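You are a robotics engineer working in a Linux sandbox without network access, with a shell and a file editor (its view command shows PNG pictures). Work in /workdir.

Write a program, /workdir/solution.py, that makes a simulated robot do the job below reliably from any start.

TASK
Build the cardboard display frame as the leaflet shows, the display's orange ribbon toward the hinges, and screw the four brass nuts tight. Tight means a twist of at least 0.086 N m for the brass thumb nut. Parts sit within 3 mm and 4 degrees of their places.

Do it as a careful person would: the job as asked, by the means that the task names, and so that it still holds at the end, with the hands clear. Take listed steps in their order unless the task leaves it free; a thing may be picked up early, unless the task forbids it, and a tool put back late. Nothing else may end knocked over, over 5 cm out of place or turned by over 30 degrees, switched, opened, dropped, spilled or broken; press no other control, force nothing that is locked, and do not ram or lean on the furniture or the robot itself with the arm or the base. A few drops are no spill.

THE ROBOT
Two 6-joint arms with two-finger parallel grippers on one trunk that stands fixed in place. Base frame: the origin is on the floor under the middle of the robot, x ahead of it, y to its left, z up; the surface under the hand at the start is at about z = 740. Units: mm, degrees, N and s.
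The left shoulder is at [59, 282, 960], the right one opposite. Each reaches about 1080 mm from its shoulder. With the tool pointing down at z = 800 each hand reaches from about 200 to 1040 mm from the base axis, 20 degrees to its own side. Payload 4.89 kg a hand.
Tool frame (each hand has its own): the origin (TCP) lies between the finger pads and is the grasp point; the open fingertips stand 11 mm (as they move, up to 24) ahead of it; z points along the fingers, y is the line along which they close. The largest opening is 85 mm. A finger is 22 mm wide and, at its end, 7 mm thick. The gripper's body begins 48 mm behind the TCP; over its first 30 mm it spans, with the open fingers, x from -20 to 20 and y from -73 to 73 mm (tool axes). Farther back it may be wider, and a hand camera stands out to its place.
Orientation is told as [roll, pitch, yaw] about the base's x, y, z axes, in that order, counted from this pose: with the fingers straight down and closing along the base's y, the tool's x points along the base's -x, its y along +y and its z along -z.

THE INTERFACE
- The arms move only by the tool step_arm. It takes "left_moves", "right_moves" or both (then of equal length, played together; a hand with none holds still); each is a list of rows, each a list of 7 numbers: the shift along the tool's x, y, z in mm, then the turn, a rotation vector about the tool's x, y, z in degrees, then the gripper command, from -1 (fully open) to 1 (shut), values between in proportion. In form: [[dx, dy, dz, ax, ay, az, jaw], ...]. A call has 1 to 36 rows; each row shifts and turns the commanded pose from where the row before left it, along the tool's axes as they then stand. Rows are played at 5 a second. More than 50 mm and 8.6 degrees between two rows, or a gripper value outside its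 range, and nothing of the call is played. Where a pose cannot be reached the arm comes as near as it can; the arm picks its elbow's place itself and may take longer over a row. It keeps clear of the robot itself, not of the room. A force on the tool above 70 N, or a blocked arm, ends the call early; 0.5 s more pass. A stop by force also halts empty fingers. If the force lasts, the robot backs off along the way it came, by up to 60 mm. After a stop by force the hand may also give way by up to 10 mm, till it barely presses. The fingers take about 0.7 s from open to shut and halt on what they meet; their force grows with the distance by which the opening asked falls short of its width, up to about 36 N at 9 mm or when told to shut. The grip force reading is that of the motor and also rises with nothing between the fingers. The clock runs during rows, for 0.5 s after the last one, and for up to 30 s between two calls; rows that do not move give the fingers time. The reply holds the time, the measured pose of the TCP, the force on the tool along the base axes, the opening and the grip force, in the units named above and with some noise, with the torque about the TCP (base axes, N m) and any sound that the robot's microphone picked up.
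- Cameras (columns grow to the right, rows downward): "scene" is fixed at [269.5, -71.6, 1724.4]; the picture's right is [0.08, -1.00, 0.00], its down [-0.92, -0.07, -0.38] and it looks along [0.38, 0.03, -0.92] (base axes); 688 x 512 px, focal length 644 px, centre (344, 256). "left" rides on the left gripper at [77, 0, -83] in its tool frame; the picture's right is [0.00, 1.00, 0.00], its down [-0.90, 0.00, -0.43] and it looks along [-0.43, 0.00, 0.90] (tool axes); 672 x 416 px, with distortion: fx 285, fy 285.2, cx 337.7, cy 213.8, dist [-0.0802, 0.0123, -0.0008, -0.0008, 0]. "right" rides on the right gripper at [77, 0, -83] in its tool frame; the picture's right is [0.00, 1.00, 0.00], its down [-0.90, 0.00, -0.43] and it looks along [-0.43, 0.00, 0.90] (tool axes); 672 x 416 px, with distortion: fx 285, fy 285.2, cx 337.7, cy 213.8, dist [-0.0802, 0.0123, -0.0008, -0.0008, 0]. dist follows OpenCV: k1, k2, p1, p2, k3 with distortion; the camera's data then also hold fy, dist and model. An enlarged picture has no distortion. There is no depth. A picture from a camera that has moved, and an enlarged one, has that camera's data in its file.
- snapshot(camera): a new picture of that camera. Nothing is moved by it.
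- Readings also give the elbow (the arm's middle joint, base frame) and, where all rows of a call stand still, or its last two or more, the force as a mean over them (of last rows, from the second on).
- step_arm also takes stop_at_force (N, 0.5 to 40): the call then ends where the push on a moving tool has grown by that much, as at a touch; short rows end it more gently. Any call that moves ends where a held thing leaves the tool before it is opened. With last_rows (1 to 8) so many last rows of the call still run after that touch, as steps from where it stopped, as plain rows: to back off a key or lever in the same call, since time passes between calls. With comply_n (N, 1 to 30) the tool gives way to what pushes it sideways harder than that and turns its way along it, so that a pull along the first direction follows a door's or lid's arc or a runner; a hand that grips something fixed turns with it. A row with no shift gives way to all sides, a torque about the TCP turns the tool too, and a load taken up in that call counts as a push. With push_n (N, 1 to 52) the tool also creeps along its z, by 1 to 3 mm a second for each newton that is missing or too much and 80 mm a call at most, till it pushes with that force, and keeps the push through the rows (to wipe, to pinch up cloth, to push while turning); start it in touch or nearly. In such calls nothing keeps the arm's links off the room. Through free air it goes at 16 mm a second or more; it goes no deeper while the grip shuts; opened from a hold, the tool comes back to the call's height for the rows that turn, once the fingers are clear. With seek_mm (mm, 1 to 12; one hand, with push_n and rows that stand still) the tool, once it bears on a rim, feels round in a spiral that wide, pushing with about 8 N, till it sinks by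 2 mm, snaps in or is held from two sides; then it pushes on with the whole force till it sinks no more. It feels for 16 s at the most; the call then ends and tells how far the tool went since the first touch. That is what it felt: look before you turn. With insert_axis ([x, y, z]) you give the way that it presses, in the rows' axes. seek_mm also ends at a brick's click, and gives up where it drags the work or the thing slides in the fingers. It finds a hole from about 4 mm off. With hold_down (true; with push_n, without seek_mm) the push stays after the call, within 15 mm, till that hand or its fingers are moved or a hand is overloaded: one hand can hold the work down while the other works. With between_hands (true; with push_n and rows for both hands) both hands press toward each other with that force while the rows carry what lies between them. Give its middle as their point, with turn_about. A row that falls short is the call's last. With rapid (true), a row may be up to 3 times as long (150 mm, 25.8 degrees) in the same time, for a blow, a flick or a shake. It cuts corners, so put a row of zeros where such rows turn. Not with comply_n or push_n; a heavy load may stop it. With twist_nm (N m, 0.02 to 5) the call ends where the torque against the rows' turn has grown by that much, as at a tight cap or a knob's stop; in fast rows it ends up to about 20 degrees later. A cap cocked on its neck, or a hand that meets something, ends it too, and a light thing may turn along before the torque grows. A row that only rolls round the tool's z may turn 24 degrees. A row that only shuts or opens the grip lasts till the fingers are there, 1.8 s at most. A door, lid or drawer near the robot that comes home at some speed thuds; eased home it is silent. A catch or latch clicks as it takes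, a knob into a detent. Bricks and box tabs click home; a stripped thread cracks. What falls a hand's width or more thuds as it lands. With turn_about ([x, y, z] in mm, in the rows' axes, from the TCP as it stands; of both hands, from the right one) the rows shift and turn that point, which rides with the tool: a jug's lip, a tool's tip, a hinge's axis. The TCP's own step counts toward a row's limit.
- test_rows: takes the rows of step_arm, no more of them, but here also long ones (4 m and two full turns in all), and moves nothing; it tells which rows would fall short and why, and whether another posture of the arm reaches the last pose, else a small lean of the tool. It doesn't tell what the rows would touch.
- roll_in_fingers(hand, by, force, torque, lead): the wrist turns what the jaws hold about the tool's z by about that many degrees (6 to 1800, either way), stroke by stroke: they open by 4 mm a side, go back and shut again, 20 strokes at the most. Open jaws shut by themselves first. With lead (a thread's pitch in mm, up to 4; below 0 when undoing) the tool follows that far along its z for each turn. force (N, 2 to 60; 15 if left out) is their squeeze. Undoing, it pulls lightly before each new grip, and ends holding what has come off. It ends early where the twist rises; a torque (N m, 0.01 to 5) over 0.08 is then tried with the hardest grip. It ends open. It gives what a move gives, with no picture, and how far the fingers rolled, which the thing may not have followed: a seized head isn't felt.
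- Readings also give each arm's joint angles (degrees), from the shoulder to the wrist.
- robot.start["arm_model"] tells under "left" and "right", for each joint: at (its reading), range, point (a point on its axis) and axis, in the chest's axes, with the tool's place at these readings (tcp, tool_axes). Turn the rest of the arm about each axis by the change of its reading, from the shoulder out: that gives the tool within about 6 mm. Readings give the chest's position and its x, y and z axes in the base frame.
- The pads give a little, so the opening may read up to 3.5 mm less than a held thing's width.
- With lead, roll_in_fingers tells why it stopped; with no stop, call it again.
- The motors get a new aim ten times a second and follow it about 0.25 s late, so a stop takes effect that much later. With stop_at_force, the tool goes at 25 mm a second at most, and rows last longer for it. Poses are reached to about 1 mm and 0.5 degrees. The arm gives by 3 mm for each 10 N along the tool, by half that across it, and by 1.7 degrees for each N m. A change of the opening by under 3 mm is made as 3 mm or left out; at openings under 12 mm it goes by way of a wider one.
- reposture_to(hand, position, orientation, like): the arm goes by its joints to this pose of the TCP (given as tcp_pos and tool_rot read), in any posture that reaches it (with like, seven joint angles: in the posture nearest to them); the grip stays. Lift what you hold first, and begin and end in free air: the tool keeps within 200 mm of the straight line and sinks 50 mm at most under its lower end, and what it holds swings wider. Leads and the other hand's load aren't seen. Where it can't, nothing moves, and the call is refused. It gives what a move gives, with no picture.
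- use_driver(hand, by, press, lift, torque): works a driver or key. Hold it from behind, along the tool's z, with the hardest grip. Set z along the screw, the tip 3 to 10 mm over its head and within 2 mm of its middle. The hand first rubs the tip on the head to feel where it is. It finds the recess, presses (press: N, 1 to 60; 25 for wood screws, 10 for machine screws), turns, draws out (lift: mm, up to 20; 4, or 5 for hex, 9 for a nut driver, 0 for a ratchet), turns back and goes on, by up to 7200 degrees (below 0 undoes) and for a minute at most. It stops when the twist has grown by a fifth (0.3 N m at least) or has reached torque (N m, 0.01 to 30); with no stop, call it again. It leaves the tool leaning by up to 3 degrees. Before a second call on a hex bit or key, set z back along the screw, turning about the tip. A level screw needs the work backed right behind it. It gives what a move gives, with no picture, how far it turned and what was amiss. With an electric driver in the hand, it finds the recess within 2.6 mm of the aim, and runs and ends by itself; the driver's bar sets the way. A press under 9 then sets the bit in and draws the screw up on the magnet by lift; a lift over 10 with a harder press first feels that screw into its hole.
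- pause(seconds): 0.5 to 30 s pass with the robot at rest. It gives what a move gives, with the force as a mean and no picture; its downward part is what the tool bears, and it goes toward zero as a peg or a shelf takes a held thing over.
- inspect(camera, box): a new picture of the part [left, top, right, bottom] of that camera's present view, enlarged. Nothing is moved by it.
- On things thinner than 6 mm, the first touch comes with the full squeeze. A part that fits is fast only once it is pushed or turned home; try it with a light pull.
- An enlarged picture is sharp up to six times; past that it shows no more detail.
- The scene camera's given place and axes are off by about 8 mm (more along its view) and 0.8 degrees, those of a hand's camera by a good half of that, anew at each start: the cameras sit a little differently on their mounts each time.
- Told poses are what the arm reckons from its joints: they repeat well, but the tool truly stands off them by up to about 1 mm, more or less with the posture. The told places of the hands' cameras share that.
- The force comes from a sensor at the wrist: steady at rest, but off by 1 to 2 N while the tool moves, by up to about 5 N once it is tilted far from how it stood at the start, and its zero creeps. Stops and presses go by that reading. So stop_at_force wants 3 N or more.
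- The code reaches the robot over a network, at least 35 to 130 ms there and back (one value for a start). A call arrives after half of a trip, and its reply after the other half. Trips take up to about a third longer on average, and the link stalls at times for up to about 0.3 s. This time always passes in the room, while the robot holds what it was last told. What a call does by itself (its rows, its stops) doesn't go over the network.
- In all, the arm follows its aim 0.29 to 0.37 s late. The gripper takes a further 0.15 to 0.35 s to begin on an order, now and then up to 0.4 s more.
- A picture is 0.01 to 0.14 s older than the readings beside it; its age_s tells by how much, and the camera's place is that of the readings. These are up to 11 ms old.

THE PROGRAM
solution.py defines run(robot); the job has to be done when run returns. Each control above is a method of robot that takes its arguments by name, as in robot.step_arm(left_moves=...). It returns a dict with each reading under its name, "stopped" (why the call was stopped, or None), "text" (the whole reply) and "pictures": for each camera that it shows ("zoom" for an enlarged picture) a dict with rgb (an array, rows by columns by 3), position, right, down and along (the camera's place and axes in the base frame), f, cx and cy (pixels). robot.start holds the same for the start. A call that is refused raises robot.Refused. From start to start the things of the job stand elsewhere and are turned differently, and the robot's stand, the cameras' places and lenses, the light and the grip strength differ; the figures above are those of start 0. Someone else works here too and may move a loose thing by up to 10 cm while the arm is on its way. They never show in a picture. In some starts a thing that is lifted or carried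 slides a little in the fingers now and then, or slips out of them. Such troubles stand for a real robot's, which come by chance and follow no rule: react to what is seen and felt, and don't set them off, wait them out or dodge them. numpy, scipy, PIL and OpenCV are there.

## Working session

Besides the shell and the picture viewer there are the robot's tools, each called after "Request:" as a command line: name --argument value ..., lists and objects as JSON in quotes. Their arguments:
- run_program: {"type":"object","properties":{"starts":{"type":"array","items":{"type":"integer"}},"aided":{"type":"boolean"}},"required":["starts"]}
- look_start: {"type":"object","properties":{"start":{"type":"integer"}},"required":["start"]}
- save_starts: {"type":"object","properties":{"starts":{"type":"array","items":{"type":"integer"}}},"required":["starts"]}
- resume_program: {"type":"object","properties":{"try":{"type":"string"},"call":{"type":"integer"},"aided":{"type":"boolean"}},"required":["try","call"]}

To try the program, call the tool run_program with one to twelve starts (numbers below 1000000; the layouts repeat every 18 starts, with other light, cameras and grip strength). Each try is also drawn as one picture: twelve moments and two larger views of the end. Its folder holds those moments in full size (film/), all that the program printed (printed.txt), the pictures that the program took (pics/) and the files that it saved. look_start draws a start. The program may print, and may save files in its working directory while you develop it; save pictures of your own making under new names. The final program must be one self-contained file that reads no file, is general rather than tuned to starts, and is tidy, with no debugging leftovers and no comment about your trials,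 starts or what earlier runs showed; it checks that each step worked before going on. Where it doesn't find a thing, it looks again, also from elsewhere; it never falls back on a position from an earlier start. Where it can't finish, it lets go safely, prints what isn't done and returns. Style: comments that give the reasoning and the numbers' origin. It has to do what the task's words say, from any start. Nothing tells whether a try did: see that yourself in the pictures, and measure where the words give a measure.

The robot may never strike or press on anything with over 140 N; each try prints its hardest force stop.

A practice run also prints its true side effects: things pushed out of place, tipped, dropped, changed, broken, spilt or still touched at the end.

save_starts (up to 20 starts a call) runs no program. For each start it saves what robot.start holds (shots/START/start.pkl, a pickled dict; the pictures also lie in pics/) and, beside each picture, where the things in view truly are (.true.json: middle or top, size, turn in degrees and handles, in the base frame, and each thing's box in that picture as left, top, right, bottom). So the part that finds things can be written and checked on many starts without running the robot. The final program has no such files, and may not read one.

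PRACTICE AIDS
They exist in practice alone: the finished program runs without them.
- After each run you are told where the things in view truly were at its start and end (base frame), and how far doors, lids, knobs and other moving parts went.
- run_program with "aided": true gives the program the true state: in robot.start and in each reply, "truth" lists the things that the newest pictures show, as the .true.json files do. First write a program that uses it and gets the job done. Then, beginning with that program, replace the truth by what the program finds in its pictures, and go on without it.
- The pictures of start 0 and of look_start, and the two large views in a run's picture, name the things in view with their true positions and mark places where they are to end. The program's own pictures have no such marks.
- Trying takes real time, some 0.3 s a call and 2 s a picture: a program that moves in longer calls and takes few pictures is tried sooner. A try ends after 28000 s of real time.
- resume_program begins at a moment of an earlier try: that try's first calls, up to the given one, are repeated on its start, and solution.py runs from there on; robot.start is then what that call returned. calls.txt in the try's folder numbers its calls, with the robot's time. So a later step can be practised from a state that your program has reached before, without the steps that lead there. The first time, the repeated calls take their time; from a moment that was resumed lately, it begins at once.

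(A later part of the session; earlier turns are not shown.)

Request:
run_program --starts '[600,601,602,603,604,605,606,607,608,609,610,611]'

```text
start 600: the program ran to its end; ended at 862 s after 621 calls; force stops 0; side effects: none; picture: runs/054_start600/film.png
truly, at the start (base frame, mm): oak back plate middle [701.0, -11.0, 756.0], turned -52.0 degrees; brown spacer sheet middle [495.0, 46.0, 754.0], turned -42.0 degrees; brown spacer sheet middle [852.0, -108.0, 754.0], turned -45.0 degrees; white frame sheet middle [775.0, -187.0, 754.0], turned -46.0 degrees; white frame sheet middle [570.0, 126.0, 754.0], turned -42.0 degrees; green bezel sheet middle [646.0, 206.0, 754.0], turned -43.0 degrees; display panel middle [803.0, 79.0, 747.0], turned 147.0 degrees; brass thumb nut middle [646.0, -202.0, 746.0], turned -19.0 degrees; brass thumb nut middle [537.0, -65.0, 746.0], turned 35.0 degrees; brass thumb nut middle [565.0, -87.0, 746.0], turned -83.0 degrees; brass thumb nut middle [521.0, -111.0, 746.0], turned 3.0 degrees; sheet rest middle [570.0, 126.0, 746.0], turned -43.0 degrees; frame leaflet middle [900.0, 221.0, 873.0], turned -48.0 degrees; peg strip middle [622.0, -78.0, 747.0], turned -45.0 degrees; sheet rest middle [814.0, -148.0, 746.0], turned -44.0 degrees
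truly, at the end (base frame, mm): oak back plate middle [704.0, -9.0, 756.0], turned -54.0 degrees; brown spacer sheet middle [698.0, -13.0, 752.0], turned -54.0 degrees; brown spacer sheet middle [778.0, -69.0, 753.0], turned -50.0 degrees; white frame sheet middle [775.0, -187.0, 754.0], turned -47.0 degrees; white frame sheet middle [570.0, 126.0, 754.0], turned -42.0 degrees; green bezel sheet middle [646.0, 206.0, 754.0], turned -43.0 degrees; display panel middle [803.0, 79.0, 747.0], turned 147.0 degrees; brass thumb nut middle [646.0, -202.0, 746.0], turned -19.0 degrees; brass thumb nut middle [537.0, -65.0, 746.0], turned 35.0 degrees; brass thumb nut middle [565.0, -87.0, 746.0], turned -83.0 degrees; brass thumb nut middle [521.0, -111.0, 746.0], turned 3.0 degrees; door middle [511.0, 864.0, 999.0], turned to 0.0 degrees (shut 0.0, open 100.0)
truly, parts that move: door turns from 0 (shut) to 100 (open) degrees: 0 at the start, 0 to 0 on the way, 0 at the end; mailer left inner wall turns from 90 (shut) to 0 (open) degrees: 0 at the start, 0 to 0 on the way, 0 at the end; mailer left wall top turns from 90 (shut) to 0 (open) degrees: 0 at the start, 0 to 0 on the way, 0 at the end
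The brown spacer lies amiss on the stack.
The brown spacer lies amiss on the stack.
The brown spacer lies amiss on the stack.
The brown spacer lies amiss on the stack.
The brown spacer lies amiss on the stack.
The brown spacer lies amiss on the stack.
The brown spacer lies amiss on the stack.
The brown spacer lies amiss on the stack.
The brown spacer lies amiss on the stack.
The brown spacer lies amiss on the stack.
The brown spacer lies amiss on the stack.
The brown spacer lies amiss on the stack.
level 0

start 601: the program ran to its end; ended at 875 s after 572 calls; force stops 0; side effects: none; picture: runs/054_start601/film.png
truly, at the start (base frame, mm): oak back plate middle [730.0, 33.0, 756.0], turned -37.0 degrees; brown spacer sheet middle [516.0, 92.0, 754.0], turned -44.0 degrees; brown spacer sheet middle [930.0, -32.0, 754.0], turned -48.0 degrees; white frame sheet middle [849.0, -107.0, 754.0], turned -49.0 degrees; white frame sheet middle [595.0, 169.0, 754.0], turned -44.0 degrees; green bezel sheet middle [673.0, 246.0, 754.0], turned -45.0 degrees; display panel middle [811.0, 139.0, 747.0], turned -37.0 degrees; brass thumb nut middle [654.0, -118.0, 746.0], turned -140.0 degrees; brass thumb nut middle [711.0, -154.0, 746.0], turned -45.0 degrees; brass thumb nut middle [547.0, -44.0, 746.0], turned -76.0 degrees; brass thumb nut middle [581.0, -72.0, 746.0], turned 152.0 degrees; sheet rest middle [595.0, 169.0, 746.0], turned -45.0 degrees; mailer left front ear middle [939.0, -390.0, 741.0], turned to -0.0 degrees (shut 90.0, open 0.0); mailer left inner wall middle [945.0, -273.0, 741.0], turned to 0.0 degrees (shut 90.0, open 0.0); mailer left wall top middle [969.0, -297.0, 741.0], turned to 0.0 degrees (shut 90.0, open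 0.0); peg strip middle [658.0, -42.0, 747.0], turned -45.0 degrees
truly, at the end (base frame, mm): oak back plate middle [730.0, 33.0, 756.0], turned -38.0 degrees; brown spacer sheet middle [724.0, 27.0, 752.0], turned -38.0 degrees; brown spacer sheet middle [724.0, 27.0, 749.0], turned -38.0 degrees; white frame sheet middle [849.0, -106.0, 754.0], turned -49.0 degrees; white frame sheet middle [595.0, 169.0, 754.0], turned -44.0 degrees; green bezel sheet middle [673.0, 246.0, 754.0], turned -45.0 degrees; display panel middle [769.0, 85.0, 747.0], turned -38.0 degrees; brass thumb nut middle [654.0, -118.0, 746.0], turned -140.0 degrees; brass thumb nut middle [711.0, -154.0, 746.0], turned -45.0 degrees; brass thumb nut middle [547.0, -44.0, 746.0], turned -76.0 degrees; brass thumb nut middle [581.0, -72.0, 746.0], turned 152.0 degrees; sheet rest middle [595.0, 169.0, 746.0], turned -45.0 degrees
truly, parts that move: mailer left front ear turns from 90 (shut) to 0 (open) degrees: -0 at the start, -0 to -0 on the way, -0 at the end; mailer left inner wall turns from 90 (shut) to 0 (open) degrees: 0 at the start, 0 to 0 on the way, 0 at the end; mailer left wall top turns from 90 (shut) to 0 (open) degrees: 0 at the start, 0 to 0 on the way, 0 at the end; mailer left outer wall turns from 90 (shut) to 0 (open) degrees: -0 at the start, -0 to -0 on the way, -0 at the end
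The brown spacer lies amiss on the stack.
The brown spacer lies amiss on the stack.
The display lies amiss on the stack.
The display lies amiss on the stack.
The display lies amiss on the stack.
The display lies amiss on the stack.
The display lies amiss on the stack.
The display lies amiss on the stack.
level 2

start 602: the program ran to its end; ended at 872 s after 591 calls; force stops 0; side effects: none; picture: runs/054_start602/film.png
truly, at the start (base frame, mm): oak back plate middle [660.0, -40.0, 756.0], turned -45.0 degrees; brown spacer sheet middle [447.0, 16.0, 754.0], turned -49.0 degrees; brown spacer sheet middle [853.0, -95.0, 754.0], turned -46.0 degrees; white frame sheet middle [776.0, -173.0, 754.0], turned -47.0 degrees; white frame sheet middle [532.0, 86.0, 754.0], turned -49.0 degrees; green bezel sheet middle [617.0, 156.0, 754.0], turned -50.0 degrees; display panel middle [735.0, 24.0, 747.0], turned -39.0 degrees; brass thumb nut middle [674.0, -177.0, 746.0], turned 77.0 degrees; brass thumb nut middle [600.0, -216.0, 746.0], turned 9.0 degrees; brass thumb nut middle [590.0, -85.0, 746.0], turned 120.0 degrees; brass thumb nut middle [487.0, -112.0, 746.0], turned -148.0 degrees; sheet rest middle [532.0, 86.0, 746.0], turned -50.0 degrees; frame leaflet middle [915.0, 122.0, 873.0], turned -49.0 degrees; mailer left front ear middle [869.0, -461.0, 741.0], turned to -0.0 degrees (shut 90.0, open 0.0); mailer left inner wall middle [874.0, -344.0, 741.0], turned to 0.0 degrees (shut 90.0, open 0.0); peg strip middle [587.0, -113.0, 747.0], turned -45.0 degrees
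truly, at the end (base frame, mm): oak back plate middle [664.0, -39.0, 756.0], turned -45.0 degrees; brown spacer sheet middle [659.0, -44.0, 754.0], turned -45.0 degrees; brown spacer sheet middle [724.0, -81.0, 755.0], turned -54.0 degrees; white frame sheet middle [772.0, -191.0, 754.0], turned -42.0 degrees; white frame sheet middle [532.0, 86.0, 754.0], turned -49.0 degrees; green bezel sheet middle [617.0, 156.0, 754.0], turned -50.0 degrees; display panel middle [735.0, 24.0, 747.0], turned -39.0 degrees; brass thumb nut middle [674.0, -177.0, 746.0], turned 77.0 degrees; brass thumb nut middle [600.0, -216.0, 746.0], turned 9.0 degrees; brass thumb nut middle [590.0, -85.0, 746.0], turned 120.0 degrees; brass thumb nut middle [487.0, -112.0, 746.0], turned -148.0 degrees; door middle [475.0, 829.0, 999.0], turned to 0.0 degrees (shut 0.0, open 100.0)
truly, parts that move: mailer left front ear turns from 90 (shut) to 0 (open) degrees: -0 at the start, -0 to -0 on the way, -0 at the end; mailer left inner wall turns from 90 (shut) to 0 (open) degrees: 0 at the start, 0 to 0 on the way, 0 at the end; mailer left wall top turns from 90 (shut) to 0 (open) degrees: 0 at the start, 0 to 0 on the way, 0 at the end; door turns from 0 (shut) to 100 (open) degrees: 0 at the start, 0 to 0 on the way, 0 at the end; mailer left outer wall turns from 90 (shut) to 0 (open) degrees: -0 at the start, -0 to -0 on the way, -0 at the end
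The brown spacer lies amiss on the stack.
The brown spacer lies amiss on the stack.
The brown spacer lies amiss on the stack.
The brown spacer lies amiss on the stack.
The brown spacer lies amiss on the stack.
The brown spacer lies amiss on the stack.
The brown spacer lies amiss on the stack.
The brown spacer lies amiss on the stack.
The brown spacer lies amiss on the stack.
The brown spacer lies amiss on the stack.
The brown spacer lies amiss on the stack.
The brown spacer lies amiss on the stack.
level 0

start 603: the program ran to its end; ended at 791 s after 566 calls; force stops 0; side effects: none; picture: runs/054_start603/film.png
truly, at the start (base frame, mm): oak back plate middle [693.0, 137.0, 756.0], turned -36.0 degrees; brown spacer sheet middle [457.0, 163.0, 754.0], turned -44.0 degrees; brown spacer sheet middle [854.0, 38.0, 754.0], turned -44.0 degrees; white frame sheet middle [780.0, -43.0, 754.0], turned -45.0 degrees; white frame sheet middle [535.0, 241.0, 754.0], turned -44.0 degrees; green bezel sheet middle [692.0, 305.0, 753.0], turned -42.0 degrees; display panel middle [773.0, 224.0, 747.0], turned -39.0 degrees; brass thumb nut middle [663.0, -36.0, 746.0], turned 137.0 degrees; brass thumb nut middle [695.0, -81.0, 746.0], turned 115.0 degrees; brass thumb nut middle [613.0, -28.0, 746.0], turned -48.0 degrees; brass thumb nut middle [545.0, 30.0, 746.0], turned 164.0 degrees; sheet rest middle [535.0, 241.0, 746.0], turned -45.0 degrees; peg strip middle [622.0, 64.0, 747.0], turned -45.0 degrees; frame leaflet middle [963.0, 307.0, 873.0], turned -54.0 degrees; sheet rest middle [817.0, -3.0, 746.0], turned -43.0 degrees; mailer left inner wall middle [909.0, -167.0, 741.0], turned to 0.0 degrees (shut 90.0, open 0.0)
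truly, at the end (base frame, mm): oak back plate middle [690.0, 138.0, 756.0], turned -37.0 degrees; brown spacer sheet middle [624.0, 157.0, 754.0], turned -49.0 degrees; brown spacer sheet middle [685.0, 132.0, 754.0], turned -37.0 degrees; white frame sheet middle [780.0, -43.0, 754.0], turned -45.0 degrees; white frame sheet middle [554.0, 265.0, 754.0], turned -45.0 degrees; green bezel sheet middle [692.0, 305.0, 753.0], turned -42.0 degrees; display panel middle [773.0, 224.0, 747.0], turned -39.0 degrees; brass thumb nut middle [663.0, -36.0, 746.0], turned 137.0 degrees; brass thumb nut middle [695.0, -81.0, 746.0], turned 115.0 degrees; brass thumb nut middle [613.0, -28.0, 746.0], turned -48.0 degrees; brass thumb nut middle [545.0, 30.0, 746.0], turned 164.0 degrees; sheet rest middle [535.0, 241.0, 746.0], turned -45.0 degrees
truly, parts that move: mailer left inner wall turns from 90 (shut) to 0 (open) degrees: 0 at the start, 0 to 0 on the way, 0 at the end; mailer left wall top turns from 90 (shut) to 0 (open) degrees: 0 at the start, 0 to 0 on the way, 0 at the end
The brown spacer lies amiss on the stack.
The brown spacer lies amiss on the stack.
The brown spacer lies amiss on the stack.
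The brown spacer lies amiss on the stack.
The brown spacer lies amiss on the stack.
The brown spacer lies amiss on the stack.
The brown spacer lies amiss on the stack.
The brown spacer lies amiss on the stack.
The brown spacer lies amiss on the stack.
The brown spacer lies amiss on the stack.
level 0

start 604: the program ran to its end; ended at 862 s after 643 calls; force stops 0; side effects: none; picture: runs/054_start604/film.png
truly, at the start (base frame, mm): oak back plate middle [730.0, 30.0, 756.0], turned -45.0 degrees; brown spacer sheet middle [539.0, 88.0, 754.0], turned -44.0 degrees; brown spacer sheet middle [890.0, -83.0, 754.0], turned -52.0 degrees; white frame sheet middle [804.0, -152.0, 754.0], turned -53.0 degrees; white frame sheet middle [617.0, 166.0, 754.0], turned -44.0 degrees; green bezel sheet middle [746.0, 186.0, 754.0], turned 145.0 degrees; display panel middle [806.0, 106.0, 747.0], turned -42.0 degrees; brass thumb nut middle [910.0, 45.0, 746.0], turned -15.0 degrees; brass thumb nut middle [564.0, -30.0, 746.0], turned -43.0 degrees; brass thumb nut middle [617.0, -108.0, 746.0], turned 40.0 degrees; brass thumb nut middle [601.0, -64.0, 746.0], turned 83.0 degrees; sheet rest middle [617.0, 166.0, 746.0], turned -45.0 degrees; frame leaflet middle [1008.0, 216.0, 873.0], turned -43.0 degrees; mailer left front ear middle [939.0, -390.0, 741.0], turned to -0.0 degrees (shut 90.0, open 0.0); mailer left inner wall middle [945.0, -273.0, 741.0], turned to 0.0 degrees (shut 90.0, open 0.0); sheet rest middle [847.0, -118.0, 746.0], turned -51.0 degrees
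truly, at the end (base frame, mm): oak back plate middle [731.0, 32.0, 756.0], turned -43.0 degrees; brown spacer sheet middle [664.0, 60.0, 754.0], turned -46.0 degrees; brown spacer sheet middle [721.0, 25.0, 773.0], turned -44.0 degrees; white frame sheet middle [804.0, -152.0, 754.0], turned -53.0 degrees; white frame sheet middle [617.0, 172.0, 754.0], turned -42.0 degrees; green bezel sheet middle [746.0, 187.0, 754.0], turned 144.0 degrees; display panel middle [806.0, 106.0, 747.0], turned -42.0 degrees; brass thumb nut middle [910.0, 45.0, 746.0], turned -15.0 degrees; brass thumb nut middle [564.0, -30.0, 746.0], turned -43.0 degrees; brass thumb nut middle [617.0, -108.0, 746.0], turned 40.0 degrees; brass thumb nut middle [601.0, -64.0, 746.0], turned 83.0 degrees; sheet rest middle [618.0, 167.0, 746.0], turned -45.0 degrees
truly, parts that move: mailer left front ear turns from 90 (shut) to 0 (open) degrees: -0 at the start, -0 to -0 on the way, -0 at the end; mailer left inner wall turns from 90 (shut) to 0 (open) degrees: 0 at the start, 0 to 0 on the way, 0 at the end; mailer left wall top turns from 90 (shut) to 0 (open) degrees: 0 at the start, 0 to 0 on the way, 0 at the end
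The brown spacer lies amiss on the stack.
The brown spacer lies amiss on the stack.
The brown spacer lies amiss on the stack.
The brown spacer lies amiss on the stack.
The brown spacer lies amiss on the stack.
The brown spacer lies amiss on the stack.
The brown spacer lies amiss on the stack.
The brown spacer lies amiss on the stack.
The brown spacer lies amiss on the stack.
The brown spacer lies amiss on the stack.
The brown spacer lies amiss on the stack.
level 0

start 605: the program ran to its end; ended at 737 s after 587 calls; force stops 0; side effects: none; picture: runs/054_start605/film.png
truly, at the start (base frame, mm): oak back plate middle [645.0, 102.0, 756.0], turned -41.0 degrees; brown spacer sheet middle [434.0, 147.0, 754.0], turned -44.0 degrees; brown spacer sheet middle [840.0, 10.0, 754.0], turned -44.0 degrees; white frame sheet middle [765.0, -70.0, 754.0], turned -45.0 degrees; white frame sheet middle [512.0, 224.0, 754.0], turned -45.0 degrees; green bezel sheet middle [702.0, 231.0, 755.0], turned -51.0 degrees; display panel middle [735.0, 177.0, 747.0], turned -42.0 degrees; brass thumb nut middle [645.0, 330.0, 746.0], turned 32.0 degrees; brass thumb nut middle [840.0, 143.0, 746.0], turned -45.0 degrees; brass thumb nut middle [582.0, -11.0, 754.0], turned 100.0 degrees; brass thumb nut middle [685.0, -107.0, 746.0], turned 40.0 degrees; peg strip middle [543.0, 5.0, 747.0], turned -29.0 degrees; frame leaflet middle [888.0, 309.0, 873.0], turned -52.0 degrees; sheet rest middle [512.0, 224.0, 746.0], turned -46.0 degrees; sheet rest middle [802.0, -30.0, 746.0], turned -43.0 degrees; mailer left inner wall middle [874.0, -202.0, 741.0], turned to 0.0 degrees (shut 90.0, open 0.0)
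truly, at the end (base frame, mm): oak back plate middle [645.0, 102.0, 756.0], turned -41.0 degrees; brown spacer sheet middle [640.0, 96.0, 749.0], turned -41.0 degrees; brown spacer sheet middle [640.0, 96.0, 752.0], turned -41.0 degrees; white frame sheet middle [640.0, 96.0, 756.0], turned -41.0 degrees; white frame sheet middle [640.0, 96.0, 759.0], turned -41.0 degrees; green bezel sheet middle [640.0, 96.0, 763.0], turned -41.0 degrees; display panel middle [640.0, 96.0, 754.0], turned -41.0 degrees; brass thumb nut middle [645.0, 330.0, 746.0], turned 32.0 degrees; brass thumb nut middle [840.0, 143.0, 746.0], turned -45.0 degrees; brass thumb nut middle [582.0, -11.0, 754.0], turned 100.0 degrees; brass thumb nut middle [685.0, -107.0, 746.0], turned 40.0 degrees; sheet rest middle [512.0, 224.0, 746.0], turned -46.0 degrees
truly, parts that move: mailer left inner wall turns from 90 (shut) to 0 (open) degrees: 0 at the start, 0 to 0 on the way, 0 at the end; mailer left wall top turns from 90 (shut) to 0 (open) degrees: 0 at the start, 0 to 0 on the way, 0 at the end
The brown spacer lies amiss on the stack.
The display is not to be seen; it may lie under another part.
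The display lies amiss on the stack.
The white frame lies amiss on the stack.
The white frame lies amiss on the stack.
The green bezel lies amiss on the stack.
level 6

start 606: the program ran to its end; ended at 1073 s after 747 calls; force stops 0; side effects: none; picture: runs/054_start606/film.png
truly, at the start (base frame, mm): oak back plate middle [656.0, 16.0, 756.0], turned -43.0 degrees; brown spacer sheet middle [474.0, 84.0, 754.0], turned -43.0 degrees; brown spacer sheet middle [873.0, 0.0, 754.0], turned -41.0 degrees; white frame sheet middle [803.0, -85.0, 754.0], turned -42.0 degrees; white frame sheet middle [551.0, 162.0, 754.0], turned -44.0 degrees; green bezel sheet middle [668.0, 215.0, 753.0], turned -36.0 degrees; display panel middle [735.0, 140.0, 747.0], turned -41.0 degrees; brass thumb nut middle [683.0, -210.0, 746.0], turned -168.0 degrees; brass thumb nut middle [764.0, -193.0, 746.0], turned 86.0 degrees; brass thumb nut middle [522.0, -117.0, 746.0], turned -45.0 degrees; brass thumb nut middle [661.0, -138.0, 746.0], turned 111.0 degrees; sheet rest middle [551.0, 162.0, 746.0], turned -45.0 degrees; mailer left inner wall middle [874.0, -273.0, 741.0], turned to 0.0 degrees (shut 90.0, open 0.0); mailer left wall top middle [898.0, -297.0, 741.0], turned to 0.0 degrees (shut 90.0, open 0.0); peg strip middle [587.0, -42.0, 747.0], turned -45.0 degrees; mailer left front ear middle [869.0, -390.0, 741.0], turned to -0.0 degrees (shut 90.0, open 0.0)
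truly, at the end (base frame, mm): oak back plate middle [658.0, 18.0, 756.0], turned -45.0 degrees; brown spacer sheet middle [574.0, 55.0, 755.0], turned -42.0 degrees; brown spacer sheet middle [652.0, 13.0, 754.0], turned -45.0 degrees; white frame sheet middle [803.0, -85.0, 754.0], turned -42.0 degrees; white frame sheet middle [551.0, 167.0, 754.0], turned -45.0 degrees; green bezel sheet middle [667.0, 216.0, 753.0], turned -36.0 degrees; display panel middle [735.0, 140.0, 747.0], turned -41.0 degrees; brass thumb nut middle [683.0, -210.0, 746.0], turned -168.0 degrees; brass thumb nut middle [764.0, -193.0, 746.0], turned 86.0 degrees; brass thumb nut middle [522.0, -117.0, 746.0], turned -45.0 degrees; brass thumb nut middle [661.0, -138.0, 746.0], turned 111.0 degrees; sheet rest middle [551.0, 163.0, 746.0], turned -45.0 degrees
truly, parts that move: mailer left inner wall turns from 90 (shut) to 0 (open) degrees: 0 at the start, 0 to 0 on the way, 0 at the end; mailer left wall top turns from 90 (shut) to 0 (open) degrees: 0 at the start, 0 to 0 on the way, 0 at the end; mailer left front ear turns from 90 (shut) to 0 (open) degrees: -0 at the start, -0 to -0 on the way, -0 at the end; mailer left outer wall turns from 90 (shut) to 0 (open) degrees: -0 at the start, -0 to -0 on the way, -0 at the end
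The brown spacer lies amiss on the stack.
The brown spacer lies amiss on the stack.
The brown spacer lies amiss on the stack.
The brown spacer lies amiss on the stack.
The brown spacer lies amiss on the stack.
The brown spacer lies amiss on the stack.
The brown spacer lies amiss on the stack.
The brown spacer lies amiss on the stack.
The brown spacer lies amiss on the stack.
The brown spacer lies amiss on the stack.
The brown spacer lies amiss on the stack.
The brown spacer lies amiss on the stack.
The brown spacer lies amiss on the stack.
level 0

start 607: the program ran to its end; ended at 863 s after 669 calls; force stops 0; side effects: none; picture: runs/054_start607/film.png
truly, at the start (base frame, mm): oak back plate middle [640.0, 12.0, 756.0], turned -38.0 degrees; brown spacer sheet middle [415.0, 56.0, 754.0], turned -47.0 degrees; brown spacer sheet middle [805.0, -87.0, 754.0], turned -40.0 degrees; white frame sheet middle [735.0, -172.0, 754.0], turned -41.0 degrees; white frame sheet middle [497.0, 129.0, 754.0], turned -47.0 degrees; green bezel sheet middle [579.0, 202.0, 754.0], turned -48.0 degrees; display panel middle [709.0, 105.0, 747.0], turned -51.0 degrees; brass thumb nut middle [616.0, -264.0, 746.0], turned -35.0 degrees; brass thumb nut middle [861.0, 5.0, 746.0], turned 4.0 degrees; brass thumb nut middle [425.0, -69.0, 746.0], turned 144.0 degrees; brass thumb nut middle [491.0, -140.0, 746.0], turned 29.0 degrees; sheet rest middle [770.0, -130.0, 746.0], turned -39.0 degrees; frame leaflet middle [909.0, 171.0, 873.0], turned -41.0 degrees; peg strip middle [552.0, -78.0, 747.0], turned -45.0 degrees; mailer left inner wall middle [839.0, -308.0, 741.0], turned to 0.0 degrees (shut 90.0, open 0.0); mailer left wall top middle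 [863.0, -332.0, 741.0], turned to 0.0 degrees (shut 90.0, open 0.0)
truly, at the end (base frame, mm): oak back plate middle [637.0, 9.0, 756.0], turned -37.0 degrees; brown spacer sheet middle [632.0, 3.0, 749.0], turned -37.0 degrees; brown spacer sheet middle [631.0, 3.0, 752.0], turned -37.0 degrees; white frame sheet middle [632.0, -1.0, 776.0], turned -37.0 degrees; white frame sheet middle [529.0, 97.0, 759.0], turned -46.0 degrees; green bezel sheet middle [580.0, 202.0, 754.0], turned -48.0 degrees; display panel middle [631.0, 3.0, 754.0], turned -37.0 degrees; brass thumb nut middle [616.0, -264.0, 746.0], turned -35.0 degrees; brass thumb nut middle [861.0, 5.0, 746.0], turned 4.0 degrees; brass thumb nut middle [425.0, -69.0, 746.0], turned 144.0 degrees; brass thumb nut middle [491.0, -140.0, 746.0], turned 29.0 degrees; door middle [440.0, 864.0, 999.0], turned to 0.0 degrees (shut 0.0, open 100.0); sheet rest middle [497.0, 129.0, 746.0], turned -48.0 degrees
truly, parts that move: mailer left inner wall turns from 90 (shut) to 0 (open) degrees: 0 at the start, 0 to 0 on the way, 0 at the end; mailer left wall top turns from 90 (shut) to 0 (open) degrees: 0 at the start, 0 to 0 on the way, 0 at the end; door turns from 0 (shut) to 100 (open) degrees: 0 at the start, 0 to 0 on the way, 0 at the end
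The brown spacer lies amiss on the stack.
The brown spacer lies amiss on the stack.
The white frame lies amiss on the stack.
The white frame lies amiss on the stack.
The white frame lies amiss on the stack.
The white frame lies amiss on the stack.
The white frame lies amiss on the stack.
The white frame lies amiss on the stack.
The white frame lies amiss on the stack.
The white frame lies amiss on the stack.
The white frame lies amiss on the stack.
The white frame lies amiss on the stack.
level 3

start 608: the program ran to its end; ended at 677 s after 540 calls; force stops 0; side effects: none; picture: runs/054_start608/film.png
truly, at the start (base frame, mm): oak back plate middle [655.0, -30.0, 756.0], turned -51.0 degrees; brown spacer sheet middle [435.0, 7.0, 754.0], turned -44.0 degrees; brown spacer sheet middle [821.0, -137.0, 754.0], turned -49.0 degrees; white frame sheet middle [739.0, -210.0, 754.0], turned -50.0 degrees; white frame sheet middle [513.0, 84.0, 754.0], turned -44.0 degrees; green bezel sheet middle [592.0, 161.0, 754.0], turned -45.0 degrees; display panel middle [737.0, 56.0, 747.0], turned 114.0 degrees; brass thumb nut middle [616.0, -148.0, 754.0], turned -151.0 degrees; brass thumb nut middle [843.0, -58.0, 746.0], turned -10.0 degrees; brass thumb nut middle [527.0, -182.0, 746.0], turned -36.0 degrees; brass thumb nut middle [614.0, -220.0, 746.0], turned -128.0 degrees; peg strip middle [587.0, -113.0, 747.0], turned -45.0 degrees; sheet rest middle [780.0, -173.0, 746.0], turned -48.0 degrees; sheet rest middle [513.0, 84.0, 746.0], turned -45.0 degrees; frame leaflet middle [955.0, 109.0, 873.0], turned -52.0 degrees; mailer left inner wall middle [874.0, -344.0, 741.0], turned to 0.0 degrees (shut 90.0, open 0.0)
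truly, at the end (base frame, mm): oak back plate middle [655.0, -30.0, 756.0], turned -51.0 degrees; brown spacer sheet middle [649.0, -35.0, 749.0], turned -52.0 degrees; brown spacer sheet middle [649.0, -35.0, 752.0], turned -52.0 degrees; white frame sheet middle [649.0, -35.0, 756.0], turned -52.0 degrees; white frame sheet middle [649.0, -35.0, 759.0], turned -52.0 degrees; green bezel sheet middle [649.0, -35.0, 763.0], turned -51.0 degrees; display panel middle [649.0, -34.0, 754.0], turned -52.0 degrees; brass thumb nut middle [616.0, -148.0, 754.0], turned -151.0 degrees; brass thumb nut middle [843.0, -58.0, 746.0], turned -10.0 degrees; brass thumb nut middle [527.0, -182.0, 746.0], turned -36.0 degrees; brass thumb nut middle [614.0, -220.0, 746.0], turned -128.0 degrees; door middle [475.0, 829.0, 999.0], turned to 0.0 degrees (shut 0.0, open 100.0)
truly, parts that move: mailer left inner wall turns from 90 (shut) to 0 (open) degrees: 0 at the start, 0 to 0 on the way, 0 at the end; door turns from 0 (shut) to 100 (open) degrees: 0 at the start, 0 to 0 on the way, 0 at the end; mailer left wall top turns from 90 (shut) to 0 (open) degrees: 0 at the start, 0 to 0 on the way, 0 at the end
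The brown spacer lies amiss on the stack.
The brown spacer lies amiss on the stack.
The brown spacer lies amiss on the stack.
The display lies amiss on the stack.
The white frame lies amiss on the stack.
level 6

start 609: the program ran to its end; ended at 1245 s after 884 calls; force stops 0; side effects: none; picture: runs/054_start609/film.png
truly, at the start (base frame, mm): oak back plate middle [745.0, 35.0, 756.0], turned -47.0 degrees; brown spacer sheet middle [519.0, 87.0, 754.0], turned -49.0 degrees; brown spacer sheet middle [890.0, -85.0, 754.0], turned -42.0 degrees; white frame sheet middle [817.0, -168.0, 754.0], turned -43.0 degrees; white frame sheet middle [605.0, 156.0, 754.0], turned -50.0 degrees; green bezel sheet middle [802.0, 180.0, 753.0], turned 135.0 degrees; display panel middle [880.0, 85.0, 747.0], turned 138.0 degrees; brass thumb nut middle [756.0, -205.0, 746.0], turned -118.0 degrees; brass thumb nut middle [568.0, -83.0, 746.0], turned 72.0 degrees; brass thumb nut middle [637.0, -110.0, 746.0], turned -112.0 degrees; brass thumb nut middle [652.0, -88.0, 746.0], turned -174.0 degrees; sheet rest middle [605.0, 156.0, 746.0], turned -51.0 degrees; frame leaflet middle [959.0, 267.0, 873.0], turned -46.0 degrees; peg strip middle [659.0, -37.0, 747.0], turned -43.0 degrees
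truly, at the end (base frame, mm): oak back plate middle [744.0, 34.0, 756.0], turned -46.0 degrees; brown spacer sheet middle [739.0, 28.0, 752.0], turned -46.0 degrees; brown spacer sheet middle [739.0, 28.0, 749.0], turned -46.0 degrees; white frame sheet middle [739.0, 26.0, 773.0], turned -46.0 degrees; white frame sheet middle [655.0, 111.0, 761.0], turned -48.0 degrees; green bezel sheet middle [519.0, 88.0, 754.0], turned 131.0 degrees; display panel middle [739.0, 28.0, 754.0], turned -47.0 degrees; brass thumb nut middle [756.0, -205.0, 746.0], turned -118.0 degrees; brass thumb nut middle [568.0, -83.0, 746.0], turned 72.0 degrees; brass thumb nut middle [637.0, -110.0, 746.0], turned -112.0 degrees; brass thumb nut middle [652.0, -88.0, 746.0], turned -174.0 degrees; sheet rest middle [604.0, 156.0, 746.0], turned -51.0 degrees
truly, parts that move: mailer left inner wall turns from 90 (shut) to 0 (open) degrees: 0 at the start, 0 to 0 on the way, 0 at the end; mailer left wall top turns from 90 (shut) to 0 (open) degrees: 0 at the start, 0 to 0 on the way, 0 at the end
The brown spacer lies amiss on the stack.
The brown spacer lies amiss on the stack.
The white frame lies amiss on the stack.
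The white frame lies amiss on the stack.
The white frame lies amiss on the stack.
The white frame lies amiss on the stack.
The white frame lies amiss on the stack.
The white frame lies amiss on the stack.
The white frame lies amiss on the stack.
The white frame lies amiss on the stack.
The white frame lies amiss on the stack.
The white frame lies amiss on the stack.
The white frame lies amiss on the stack.
The white frame lies amiss on the stack.
The white frame lies amiss on the stack.
level 3

start 610: the program ran to its end; ended at 887 s after 647 calls; force stops 0; side effects: none; picture: runs/054_start610/film.png
truly, at the start (base frame, mm): oak back plate middle [629.0, 11.0, 756.0], turned -46.0 degrees; brown spacer sheet middle [429.0, 59.0, 754.0], turned -45.0 degrees; brown spacer sheet middle [755.0, -136.0, 754.0], turned -51.0 degrees; white frame sheet middle [670.0, -206.0, 754.0], turned -52.0 degrees; white frame sheet middle [509.0, 135.0, 754.0], turned -45.0 degrees; green bezel sheet middle [588.0, 211.0, 754.0], turned -46.0 degrees; display panel middle [764.0, 66.0, 747.0], turned -38.0 degrees; brass thumb nut middle [413.0, -28.0, 746.0], turned -114.0 degrees; brass thumb nut middle [489.0, -89.0, 746.0], turned -112.0 degrees; brass thumb nut middle [835.0, -58.0, 746.0], turned 152.0 degrees; brass thumb nut middle [519.0, 1.0, 746.0], turned -152.0 degrees; frame leaflet middle [804.0, 238.0, 873.0], turned -45.0 degrees; sheet rest middle [712.0, -171.0, 746.0], turned -50.0 degrees; peg strip middle [552.0, -78.0, 747.0], turned -45.0 degrees; sheet rest middle [509.0, 135.0, 746.0], turned -46.0 degrees; mailer left inner wall middle [839.0, -308.0, 741.0], turned to 0.0 degrees (shut 90.0, open 0.0)
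truly, at the end (base frame, mm): oak back plate middle [629.0, 11.0, 756.0], turned -46.0 degrees; brown spacer sheet middle [429.0, 59.0, 754.0], turned -45.0 degrees; brown spacer sheet middle [698.0, -76.0, 763.0], turned -49.0 degrees; white frame sheet middle [670.0, -206.0, 754.0], turned -52.0 degrees; white frame sheet middle [509.0, 135.0, 754.0], turned -45.0 degrees; green bezel sheet middle [588.0, 211.0, 754.0], turned -46.0 degrees; display panel middle [764.0, 66.0, 747.0], turned -38.0 degrees; brass thumb nut middle [413.0, -28.0, 746.0], turned -114.0 degrees; brass thumb nut middle [489.0, -89.0, 746.0], turned -112.0 degrees; brass thumb nut middle [835.0, -58.0, 746.0], turned 152.0 degrees; brass thumb nut middle [519.0, 1.0, 746.0], turned -152.0 degrees; door middle [440.0, 864.0, 999.0], turned to 0.0 degrees (shut 0.0, open 100.0); sheet rest middle [509.0, 135.0, 746.0], turned -46.0 degrees
truly, parts that move: mailer left inner wall turns from 90 (shut) to 0 (open) degrees: 0 at the start, 0 to 0 on the way, 0 at the end; door turns from 0 (shut) to 100 (open) degrees: 0 at the start, 0 to 0 on the way, 0 at the end; mailer left wall top turns from 90 (shut) to 0 (open) degrees: 0 at the start, 0 to 0 on the way, 0 at the end
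level 0

start 611: the program ran to its end; ended at 660 s after 556 calls; force stops 0; side effects: none; picture: runs/054_start611/film.png
truly, at the start (base frame, mm): oak back plate middle [686.0, 42.0, 756.0], turned -44.0 degrees; brown spacer sheet middle [488.0, 120.0, 754.0], turned -43.0 degrees; brown spacer sheet middle [874.0, -31.0, 754.0], turned -44.0 degrees; white frame sheet middle [799.0, -111.0, 754.0], turned -45.0 degrees; white frame sheet middle [566.0, 198.0, 754.0], turned -44.0 degrees; green bezel sheet middle [643.0, 276.0, 754.0], turned -45.0 degrees; display panel middle [751.0, 128.0, 747.0], turned -38.0 degrees; brass thumb nut middle [823.0, 143.0, 746.0], turned -87.0 degrees; brass thumb nut middle [543.0, 10.0, 746.0], turned 136.0 degrees; brass thumb nut middle [576.0, -109.0, 746.0], turned 145.0 degrees; brass thumb nut middle [692.0, -113.0, 746.0], turned -139.0 degrees; peg strip middle [622.0, -7.0, 747.0], turned -45.0 degrees; sheet rest middle [566.0, 198.0, 746.0], turned -45.0 degrees; sheet rest middle [837.0, -71.0, 746.0], turned -43.0 degrees; mailer left inner wall middle [909.0, -237.0, 741.0], turned to 0.0 degrees (shut 90.0, open 0.0); mailer left front ear middle [904.0, -355.0, 741.0], turned to -0.0 degrees (shut 90.0, open 0.0)
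truly, at the end (base frame, mm): oak back plate middle [686.0, 42.0, 756.0], turned -45.0 degrees; brown spacer sheet middle [680.0, 37.0, 752.0], turned -45.0 degrees; brown spacer sheet middle [681.0, 37.0, 749.0], turned -45.0 degrees; white frame sheet middle [681.0, 36.0, 759.0], turned -45.0 degrees; white frame sheet middle [681.0, 36.0, 756.0], turned -45.0 degrees; green bezel sheet middle [680.0, 37.0, 763.0], turned -45.0 degrees; display panel middle [680.0, 37.0, 754.0], turned -45.0 degrees; brass thumb nut middle [823.0, 143.0, 746.0], turned -87.0 degrees; brass thumb nut middle [543.0, 10.0, 746.0], turned 136.0 degrees; brass thumb nut middle [576.0, -109.0, 746.0], turned 145.0 degrees; brass thumb nut middle [692.0, -113.0, 746.0], turned -139.0 degrees; sheet rest middle [565.0, 198.0, 746.0], turned -45.0 degrees
truly, parts that move: mailer left inner wall turns from 90 (shut) to 0 (open) degrees: 0 at the start, 0 to 0 on the way, 0 at the end; mailer left front ear turns from 90 (shut) to 0 (open) degrees: -0 at the start, -0 to -0 on the way, -0 at the end; mailer left wall top turns from 90 (shut) to 0 (open) degrees: 0 at the start, 0 to 0 on the way, 0 at the end
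The brown spacer lies amiss on the stack.
The display lies amiss on the stack.
The green bezel lies amiss on the stack.
level 6
```

```bash
cd /workdir; for s in 600 601 602 603; do echo "=== $s"; grep -A28 "DROP" runs/054_start$s/log.txt | grep -v "follow share\|outline shares\|joint\|tips share\|TROUBLE\|SOUND\|test drop" | tail -24 | cut -c1-190; done
```

```text
=== 600
114/31 PRINT DROP brown spacer [88. 35. 66.] yaw 4
146/34 check: absent brown spacer
153/43 overview plate [706.03 -11.16 745.06] yaw -52.14 tilt 0.10
153/43 survey {'brown spacer': [array([505.,  51.]), array([787., -59.])], 'display': [array([814.,  85.])], 'white frame': [array([ 786., -183.]), array([580., 132.])], 'green bezel': [arra
168/46 plate left [695.1  -15.99 746.63] yaw -52.28 tilt 0.01 share 0.80
173/47 sighted brown spacer [494.43  46.38 755.45] yaw 138.26 tilt 0.45
176/48    over left [494.32  46.48 755.69] yaw 138.21 tilt 0.14 grasp [-0.    0.    5.73] yaw -0.00 tilt 180.00
186/49    held [-0.29 -0.07  5.8 ] yaw -0.08 tilt 179.78 w 78.1 17.8 sharp-rough [0. 0. 0.] [0. 0. 0.]
191/50    near studs [-0.09  0.24  0.  ] share 0.84
193/53    held [-0.27 -0.05  5.79] yaw -0.10 tilt 179.86 w 78.1 17.8 sharp-rough [ 0.03 -0.01  0.01] [0.06 0.04 0.01]
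198/53    hover [[-0.06, -0.07], [-0.17, -0.07], [-0.06, 0.14], [-0.17, 0.14]]
198/53    stop left 201.1 stopped in row 8 (left hand): the force on the tool changed by as much as was asked; the commanded pose now li [1.  0.5 1.1]
201/53    lowered: touched True short 3.0 entered 17.9 [[-0.28, -0.2], [-0.39, -0.2], [-0.28, 0.01], [-0.39, 0.01]]
207/56 check brown spacer [[0.16, 0.33, 0.07], [0.03, 0.33, 0.21], [-0.01, 0.57, 7.44], [-0.14, 0.57, 7.57]] False
211/56    stop left 214.7 stopped in row 16 (left hand): the force on the tool changed by as much as was asked; the commanded pose now l [0.3 0.6 2.1]
218/56    stop left 222.2 stopped in row 16 (left hand): the force on the tool changed by as much as was asked; the commanded pose now l [1.4 0.4 1.6]
228/59 check brown spacer [[0.35, 0.26, -0.02], [0.26, 0.26, 0.04], [0.18, 0.44, 7.36], [0.08, 0.44, 7.43]] False
228/59 PRINT The brown spacer lies amiss on the stack.
235/60    over left [695.39 -15.9  754.3 ] yaw 127.82 tilt 2.49 grasp [0.   0.   6.93] yaw 180.00 tilt 180.00
=== 601
268/83 overview plate [709.72  19.3  734.22] yaw -37.49 tilt 0.03
268/83 survey {'brown spacer': [], 'display': [array([796., 133.])], 'white frame': [array([579., 161.]), array([ 835., -113.])], 'green bezel': [array([657., 238.])]}
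281/86 plate left [724.87  27.63 746.41] yaw -37.62 tilt 0.01 share 0.69
285/87 sighted display [810.96 139.29 751.36] yaw -36.91 tilt 0.92
288/88    over left [810.76 139.92 752.82] yaw -36.86 tilt 0.24 grasp [ 0.   0.  14.5] yaw 180.00 tilt 180.00
--
299/89 PRINT DROP display [-0. 75. 63.] yaw 1
329/92 check: absent display
335/101 overview plate [709.64  19.17 734.79] yaw -37.54 tilt 0.00
335/101 survey {'brown spacer': [], 'display': [array([755.,  79.])], 'white frame': [array([579., 161.]), array([ 835., -113.])], 'green bezel': [array([657., 238.])]}
350/104 plate right [724.53  26.99 746.86] yaw -37.64 tilt 0.01 share 0.68
353/105 sighted display [769.61  85.15 752.44] yaw -37.60 tilt 0.55
356/106    over right [769.09  85.28 753.42] yaw -37.59 tilt 0.07 grasp [ 0.   0.  14.5] yaw 180.00 tilt 180.00
358/106    stop right 361.2 stopped in row 9 (right hand): the force on the tool changed by as much as was asked; the commanded pose now l [-0.2 -0.6  1.7]
365/107    over right [769.34  85.48 753.49] yaw -37.63 tilt 0.11 grasp [-22.   -0.   14.5] yaw 180.00 tilt 180.00
366/107    stop right 368.8 stopped in row 9 (right hand): the force on the tool changed by as much as was asked; the commanded pose now l [ 0.1 -0.7  1.7]
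377/108    over right [768.86  85.62 753.63] yaw -37.63 tilt 0.20 grasp [22.  -0.  14.5] yaw -0.00 tilt 180.00
378/108    stop right 381.0 stopped in row 9 (right hand): the force on the tool changed by as much as was asked; the commanded pose now l [ 0.3 -0.2  1.1]
382/108 PRINT Noticed: the fingers find no free place on the display.
394/111 check display [[-1.18, 70.59, 3.36], [-0.98, 70.32, -1.7], [-1.18, 70.18, 4.29], [-0.98, 69.92, -0.77]] False
394/111 PRINT The display lies amiss on the stack.
403/112    over right [769.04  85.48 753.3 ] yaw -37.66 tilt 0.17 grasp [-0.   0.  14.5] yaw -0.00 tilt 180.00
404/112    stop right 406.9 stopped in row 9 (right hand): the force on the tool changed by as much as was asked; the commanded pose now l [-0.4 -0.5  1.6]
411/113    over right [769.18  85.6  753.46] yaw -37.65 tilt 0.07 grasp [22.  -0.  14.5] yaw -0.00 tilt 180.00
=== 602
112/31 PRINT DROP brown spacer [72. 43. 66.] yaw -1
143/34 check: absent brown spacer
149/43 overview plate [652.86 -33.74 739.29] yaw -44.49 tilt 0.20
149/43 survey {'brown spacer': [array([446.,  27.]), array([735., -53.])], 'display': [array([733.,  37.])], 'white frame': [array([530.,  98.]), array([ 776., -160.])], 'green bezel': [arra
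166/46 plate left [654.36 -46.13 745.88] yaw -45.16 tilt 0.00 share 0.56
170/47 sighted brown spacer [447.31  16.15 754.92] yaw 131.06 tilt 0.48
174/48    over left [447.21  16.28 755.34] yaw 131.04 tilt 0.12 grasp [-0.    0.    5.73] yaw -0.00 tilt 180.00
183/49    held [0.62 0.01 6.14] yaw 0.04 tilt 179.82 w 77.9 17.2 sharp-rough [0. 0. 0.] [0. 0. 0.]
188/50    near studs [-0.43 -0.33  0.  ] share 0.74
190/53    held [ 0.64 -0.07  6.17] yaw 0.08 tilt 179.65 w 77.9 16.8 sharp-rough [ 0.   -0.07 -0.  ] [-0.02 -0.03  0.05]
195/53    hover [[-0.41, 0.79], [0.02, 0.79], [-0.41, -0.06], [0.02, -0.06]]
195/53    stop left 197.3 stopped in row 8 (left hand): the force on the tool changed by as much as was asked; the commanded pose now li [-0.1  0.   1.3]
197/53    lowered: touched True short 7.9 entered 13.2 [[-0.73, 0.25], [-0.43, 0.25], [-0.73, -0.33], [-0.43, -0.33]]
203/56 check brown spacer [[-0.46, -0.13, 0.85], [-0.12, -0.24, 4.97], [-0.73, -1.29, 9.8], [-0.38, -1.4, 13.92]] False
207/56    stop left 210.5 stopped in row 15 (left hand): the force on the tool changed by as much as was asked; the commanded pose now l [-0.6  0.2  1.7]
214/56    stop left 217.7 stopped in row 16 (left hand): the force on the tool changed by as much as was asked; the commanded pose now l [ 0.5 -0.3  2. ]
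223/59 check brown spacer [[-0.26, -0.11, 0.84], [0.02, -0.21, 4.82], [-0.53, -1.12, 9.89], [-0.25, -1.23, 13.86]] False
223/59 PRINT The brown spacer lies amiss on the stack.
230/60    over left [653.96 -46.27 756.7 ] yaw 134.49 tilt 4.20 grasp [0.   0.   5.73] yaw 180.00 tilt 180.00
=== 603
115/30 PRINT DROP brown spacer [-67. -36.  66.] yaw -2
146/33 check: absent brown spacer
152/42 overview plate [694.78 140.7  737.18] yaw -35.72 tilt 0.05
152/42 survey {'brown spacer': [array([863.,  49.]), array([620., 150.])], 'display': [array([774., 232.])], 'white frame': [array([790., -33.]), array([541., 249.])], 'green bezel': [array(
167/45 plate left [687.63 130.98 745.61] yaw -36.37 tilt 0.00 share 0.80
175/46 sighted brown spacer [854.1   37.64 754.53] yaw 136.44 tilt 0.37
178/47    over left [853.99  37.41 754.72] yaw 136.50 tilt 0.16 grasp [0.   0.   5.73] yaw 180.00 tilt 180.00
187/48    held [-0.04  0.17  6.47] yaw -179.95 tilt 179.68 w 78.1 16.4 sharp-rough [0. 0. 0.] [0. 0. 0.]
192/49    near studs [-0.17 -0.04  0.  ] share 0.74
194/52    held [0.01 0.12 6.45] yaw -179.97 tilt 179.76 w 78.1 16.7 sharp-rough [-0.04 -0.06  0.07] [-0.01  0.05  0.  ]
199/52    hover [[-0.63, -0.26], [-0.55, -0.26], [-0.63, -0.42], [-0.55, -0.42]]
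199/52    stop left 201.4 stopped in row 8 (left hand): the force on the tool changed by as much as was asked; the commanded pose now li [0.  0.1 1.9]
201/52    lowered: touched True short 4.5 entered 17.0 [[-0.46, 0.06], [-0.24, 0.06], [-0.46, -0.36], [-0.24, -0.36]]
212/55 check brown spacer [[0.46, 0.27, 10.44], [0.6, 0.27, 10.38], [0.15, -0.02, 0.69], [0.29, -0.02, 0.63]] False
216/55    stop left 219.2 stopped in row 15 (left hand): the force on the tool changed by as much as was asked; the commanded pose now l [ 0.1 -0.5  1.5]
232/58 check brown spacer [[0.36, 0.56, 10.69], [0.36, 0.56, 10.65], [0.03, 0.56, 0.66], [0.03, 0.56, 0.62]] False
232/58 PRINT The brown spacer lies amiss on the stack.
235/59    over left [688.31 131.23 754.47] yaw 143.65 tilt 3.59 grasp [-0.    0.    5.73] yaw -0.00 tilt 180.00
245/60    held [0.24 0.07 8.28] yaw 0.16 tilt 179.78 w 78.4 20.1 sharp-rough [0. 0. 0.] [0. 0. 0.]
```

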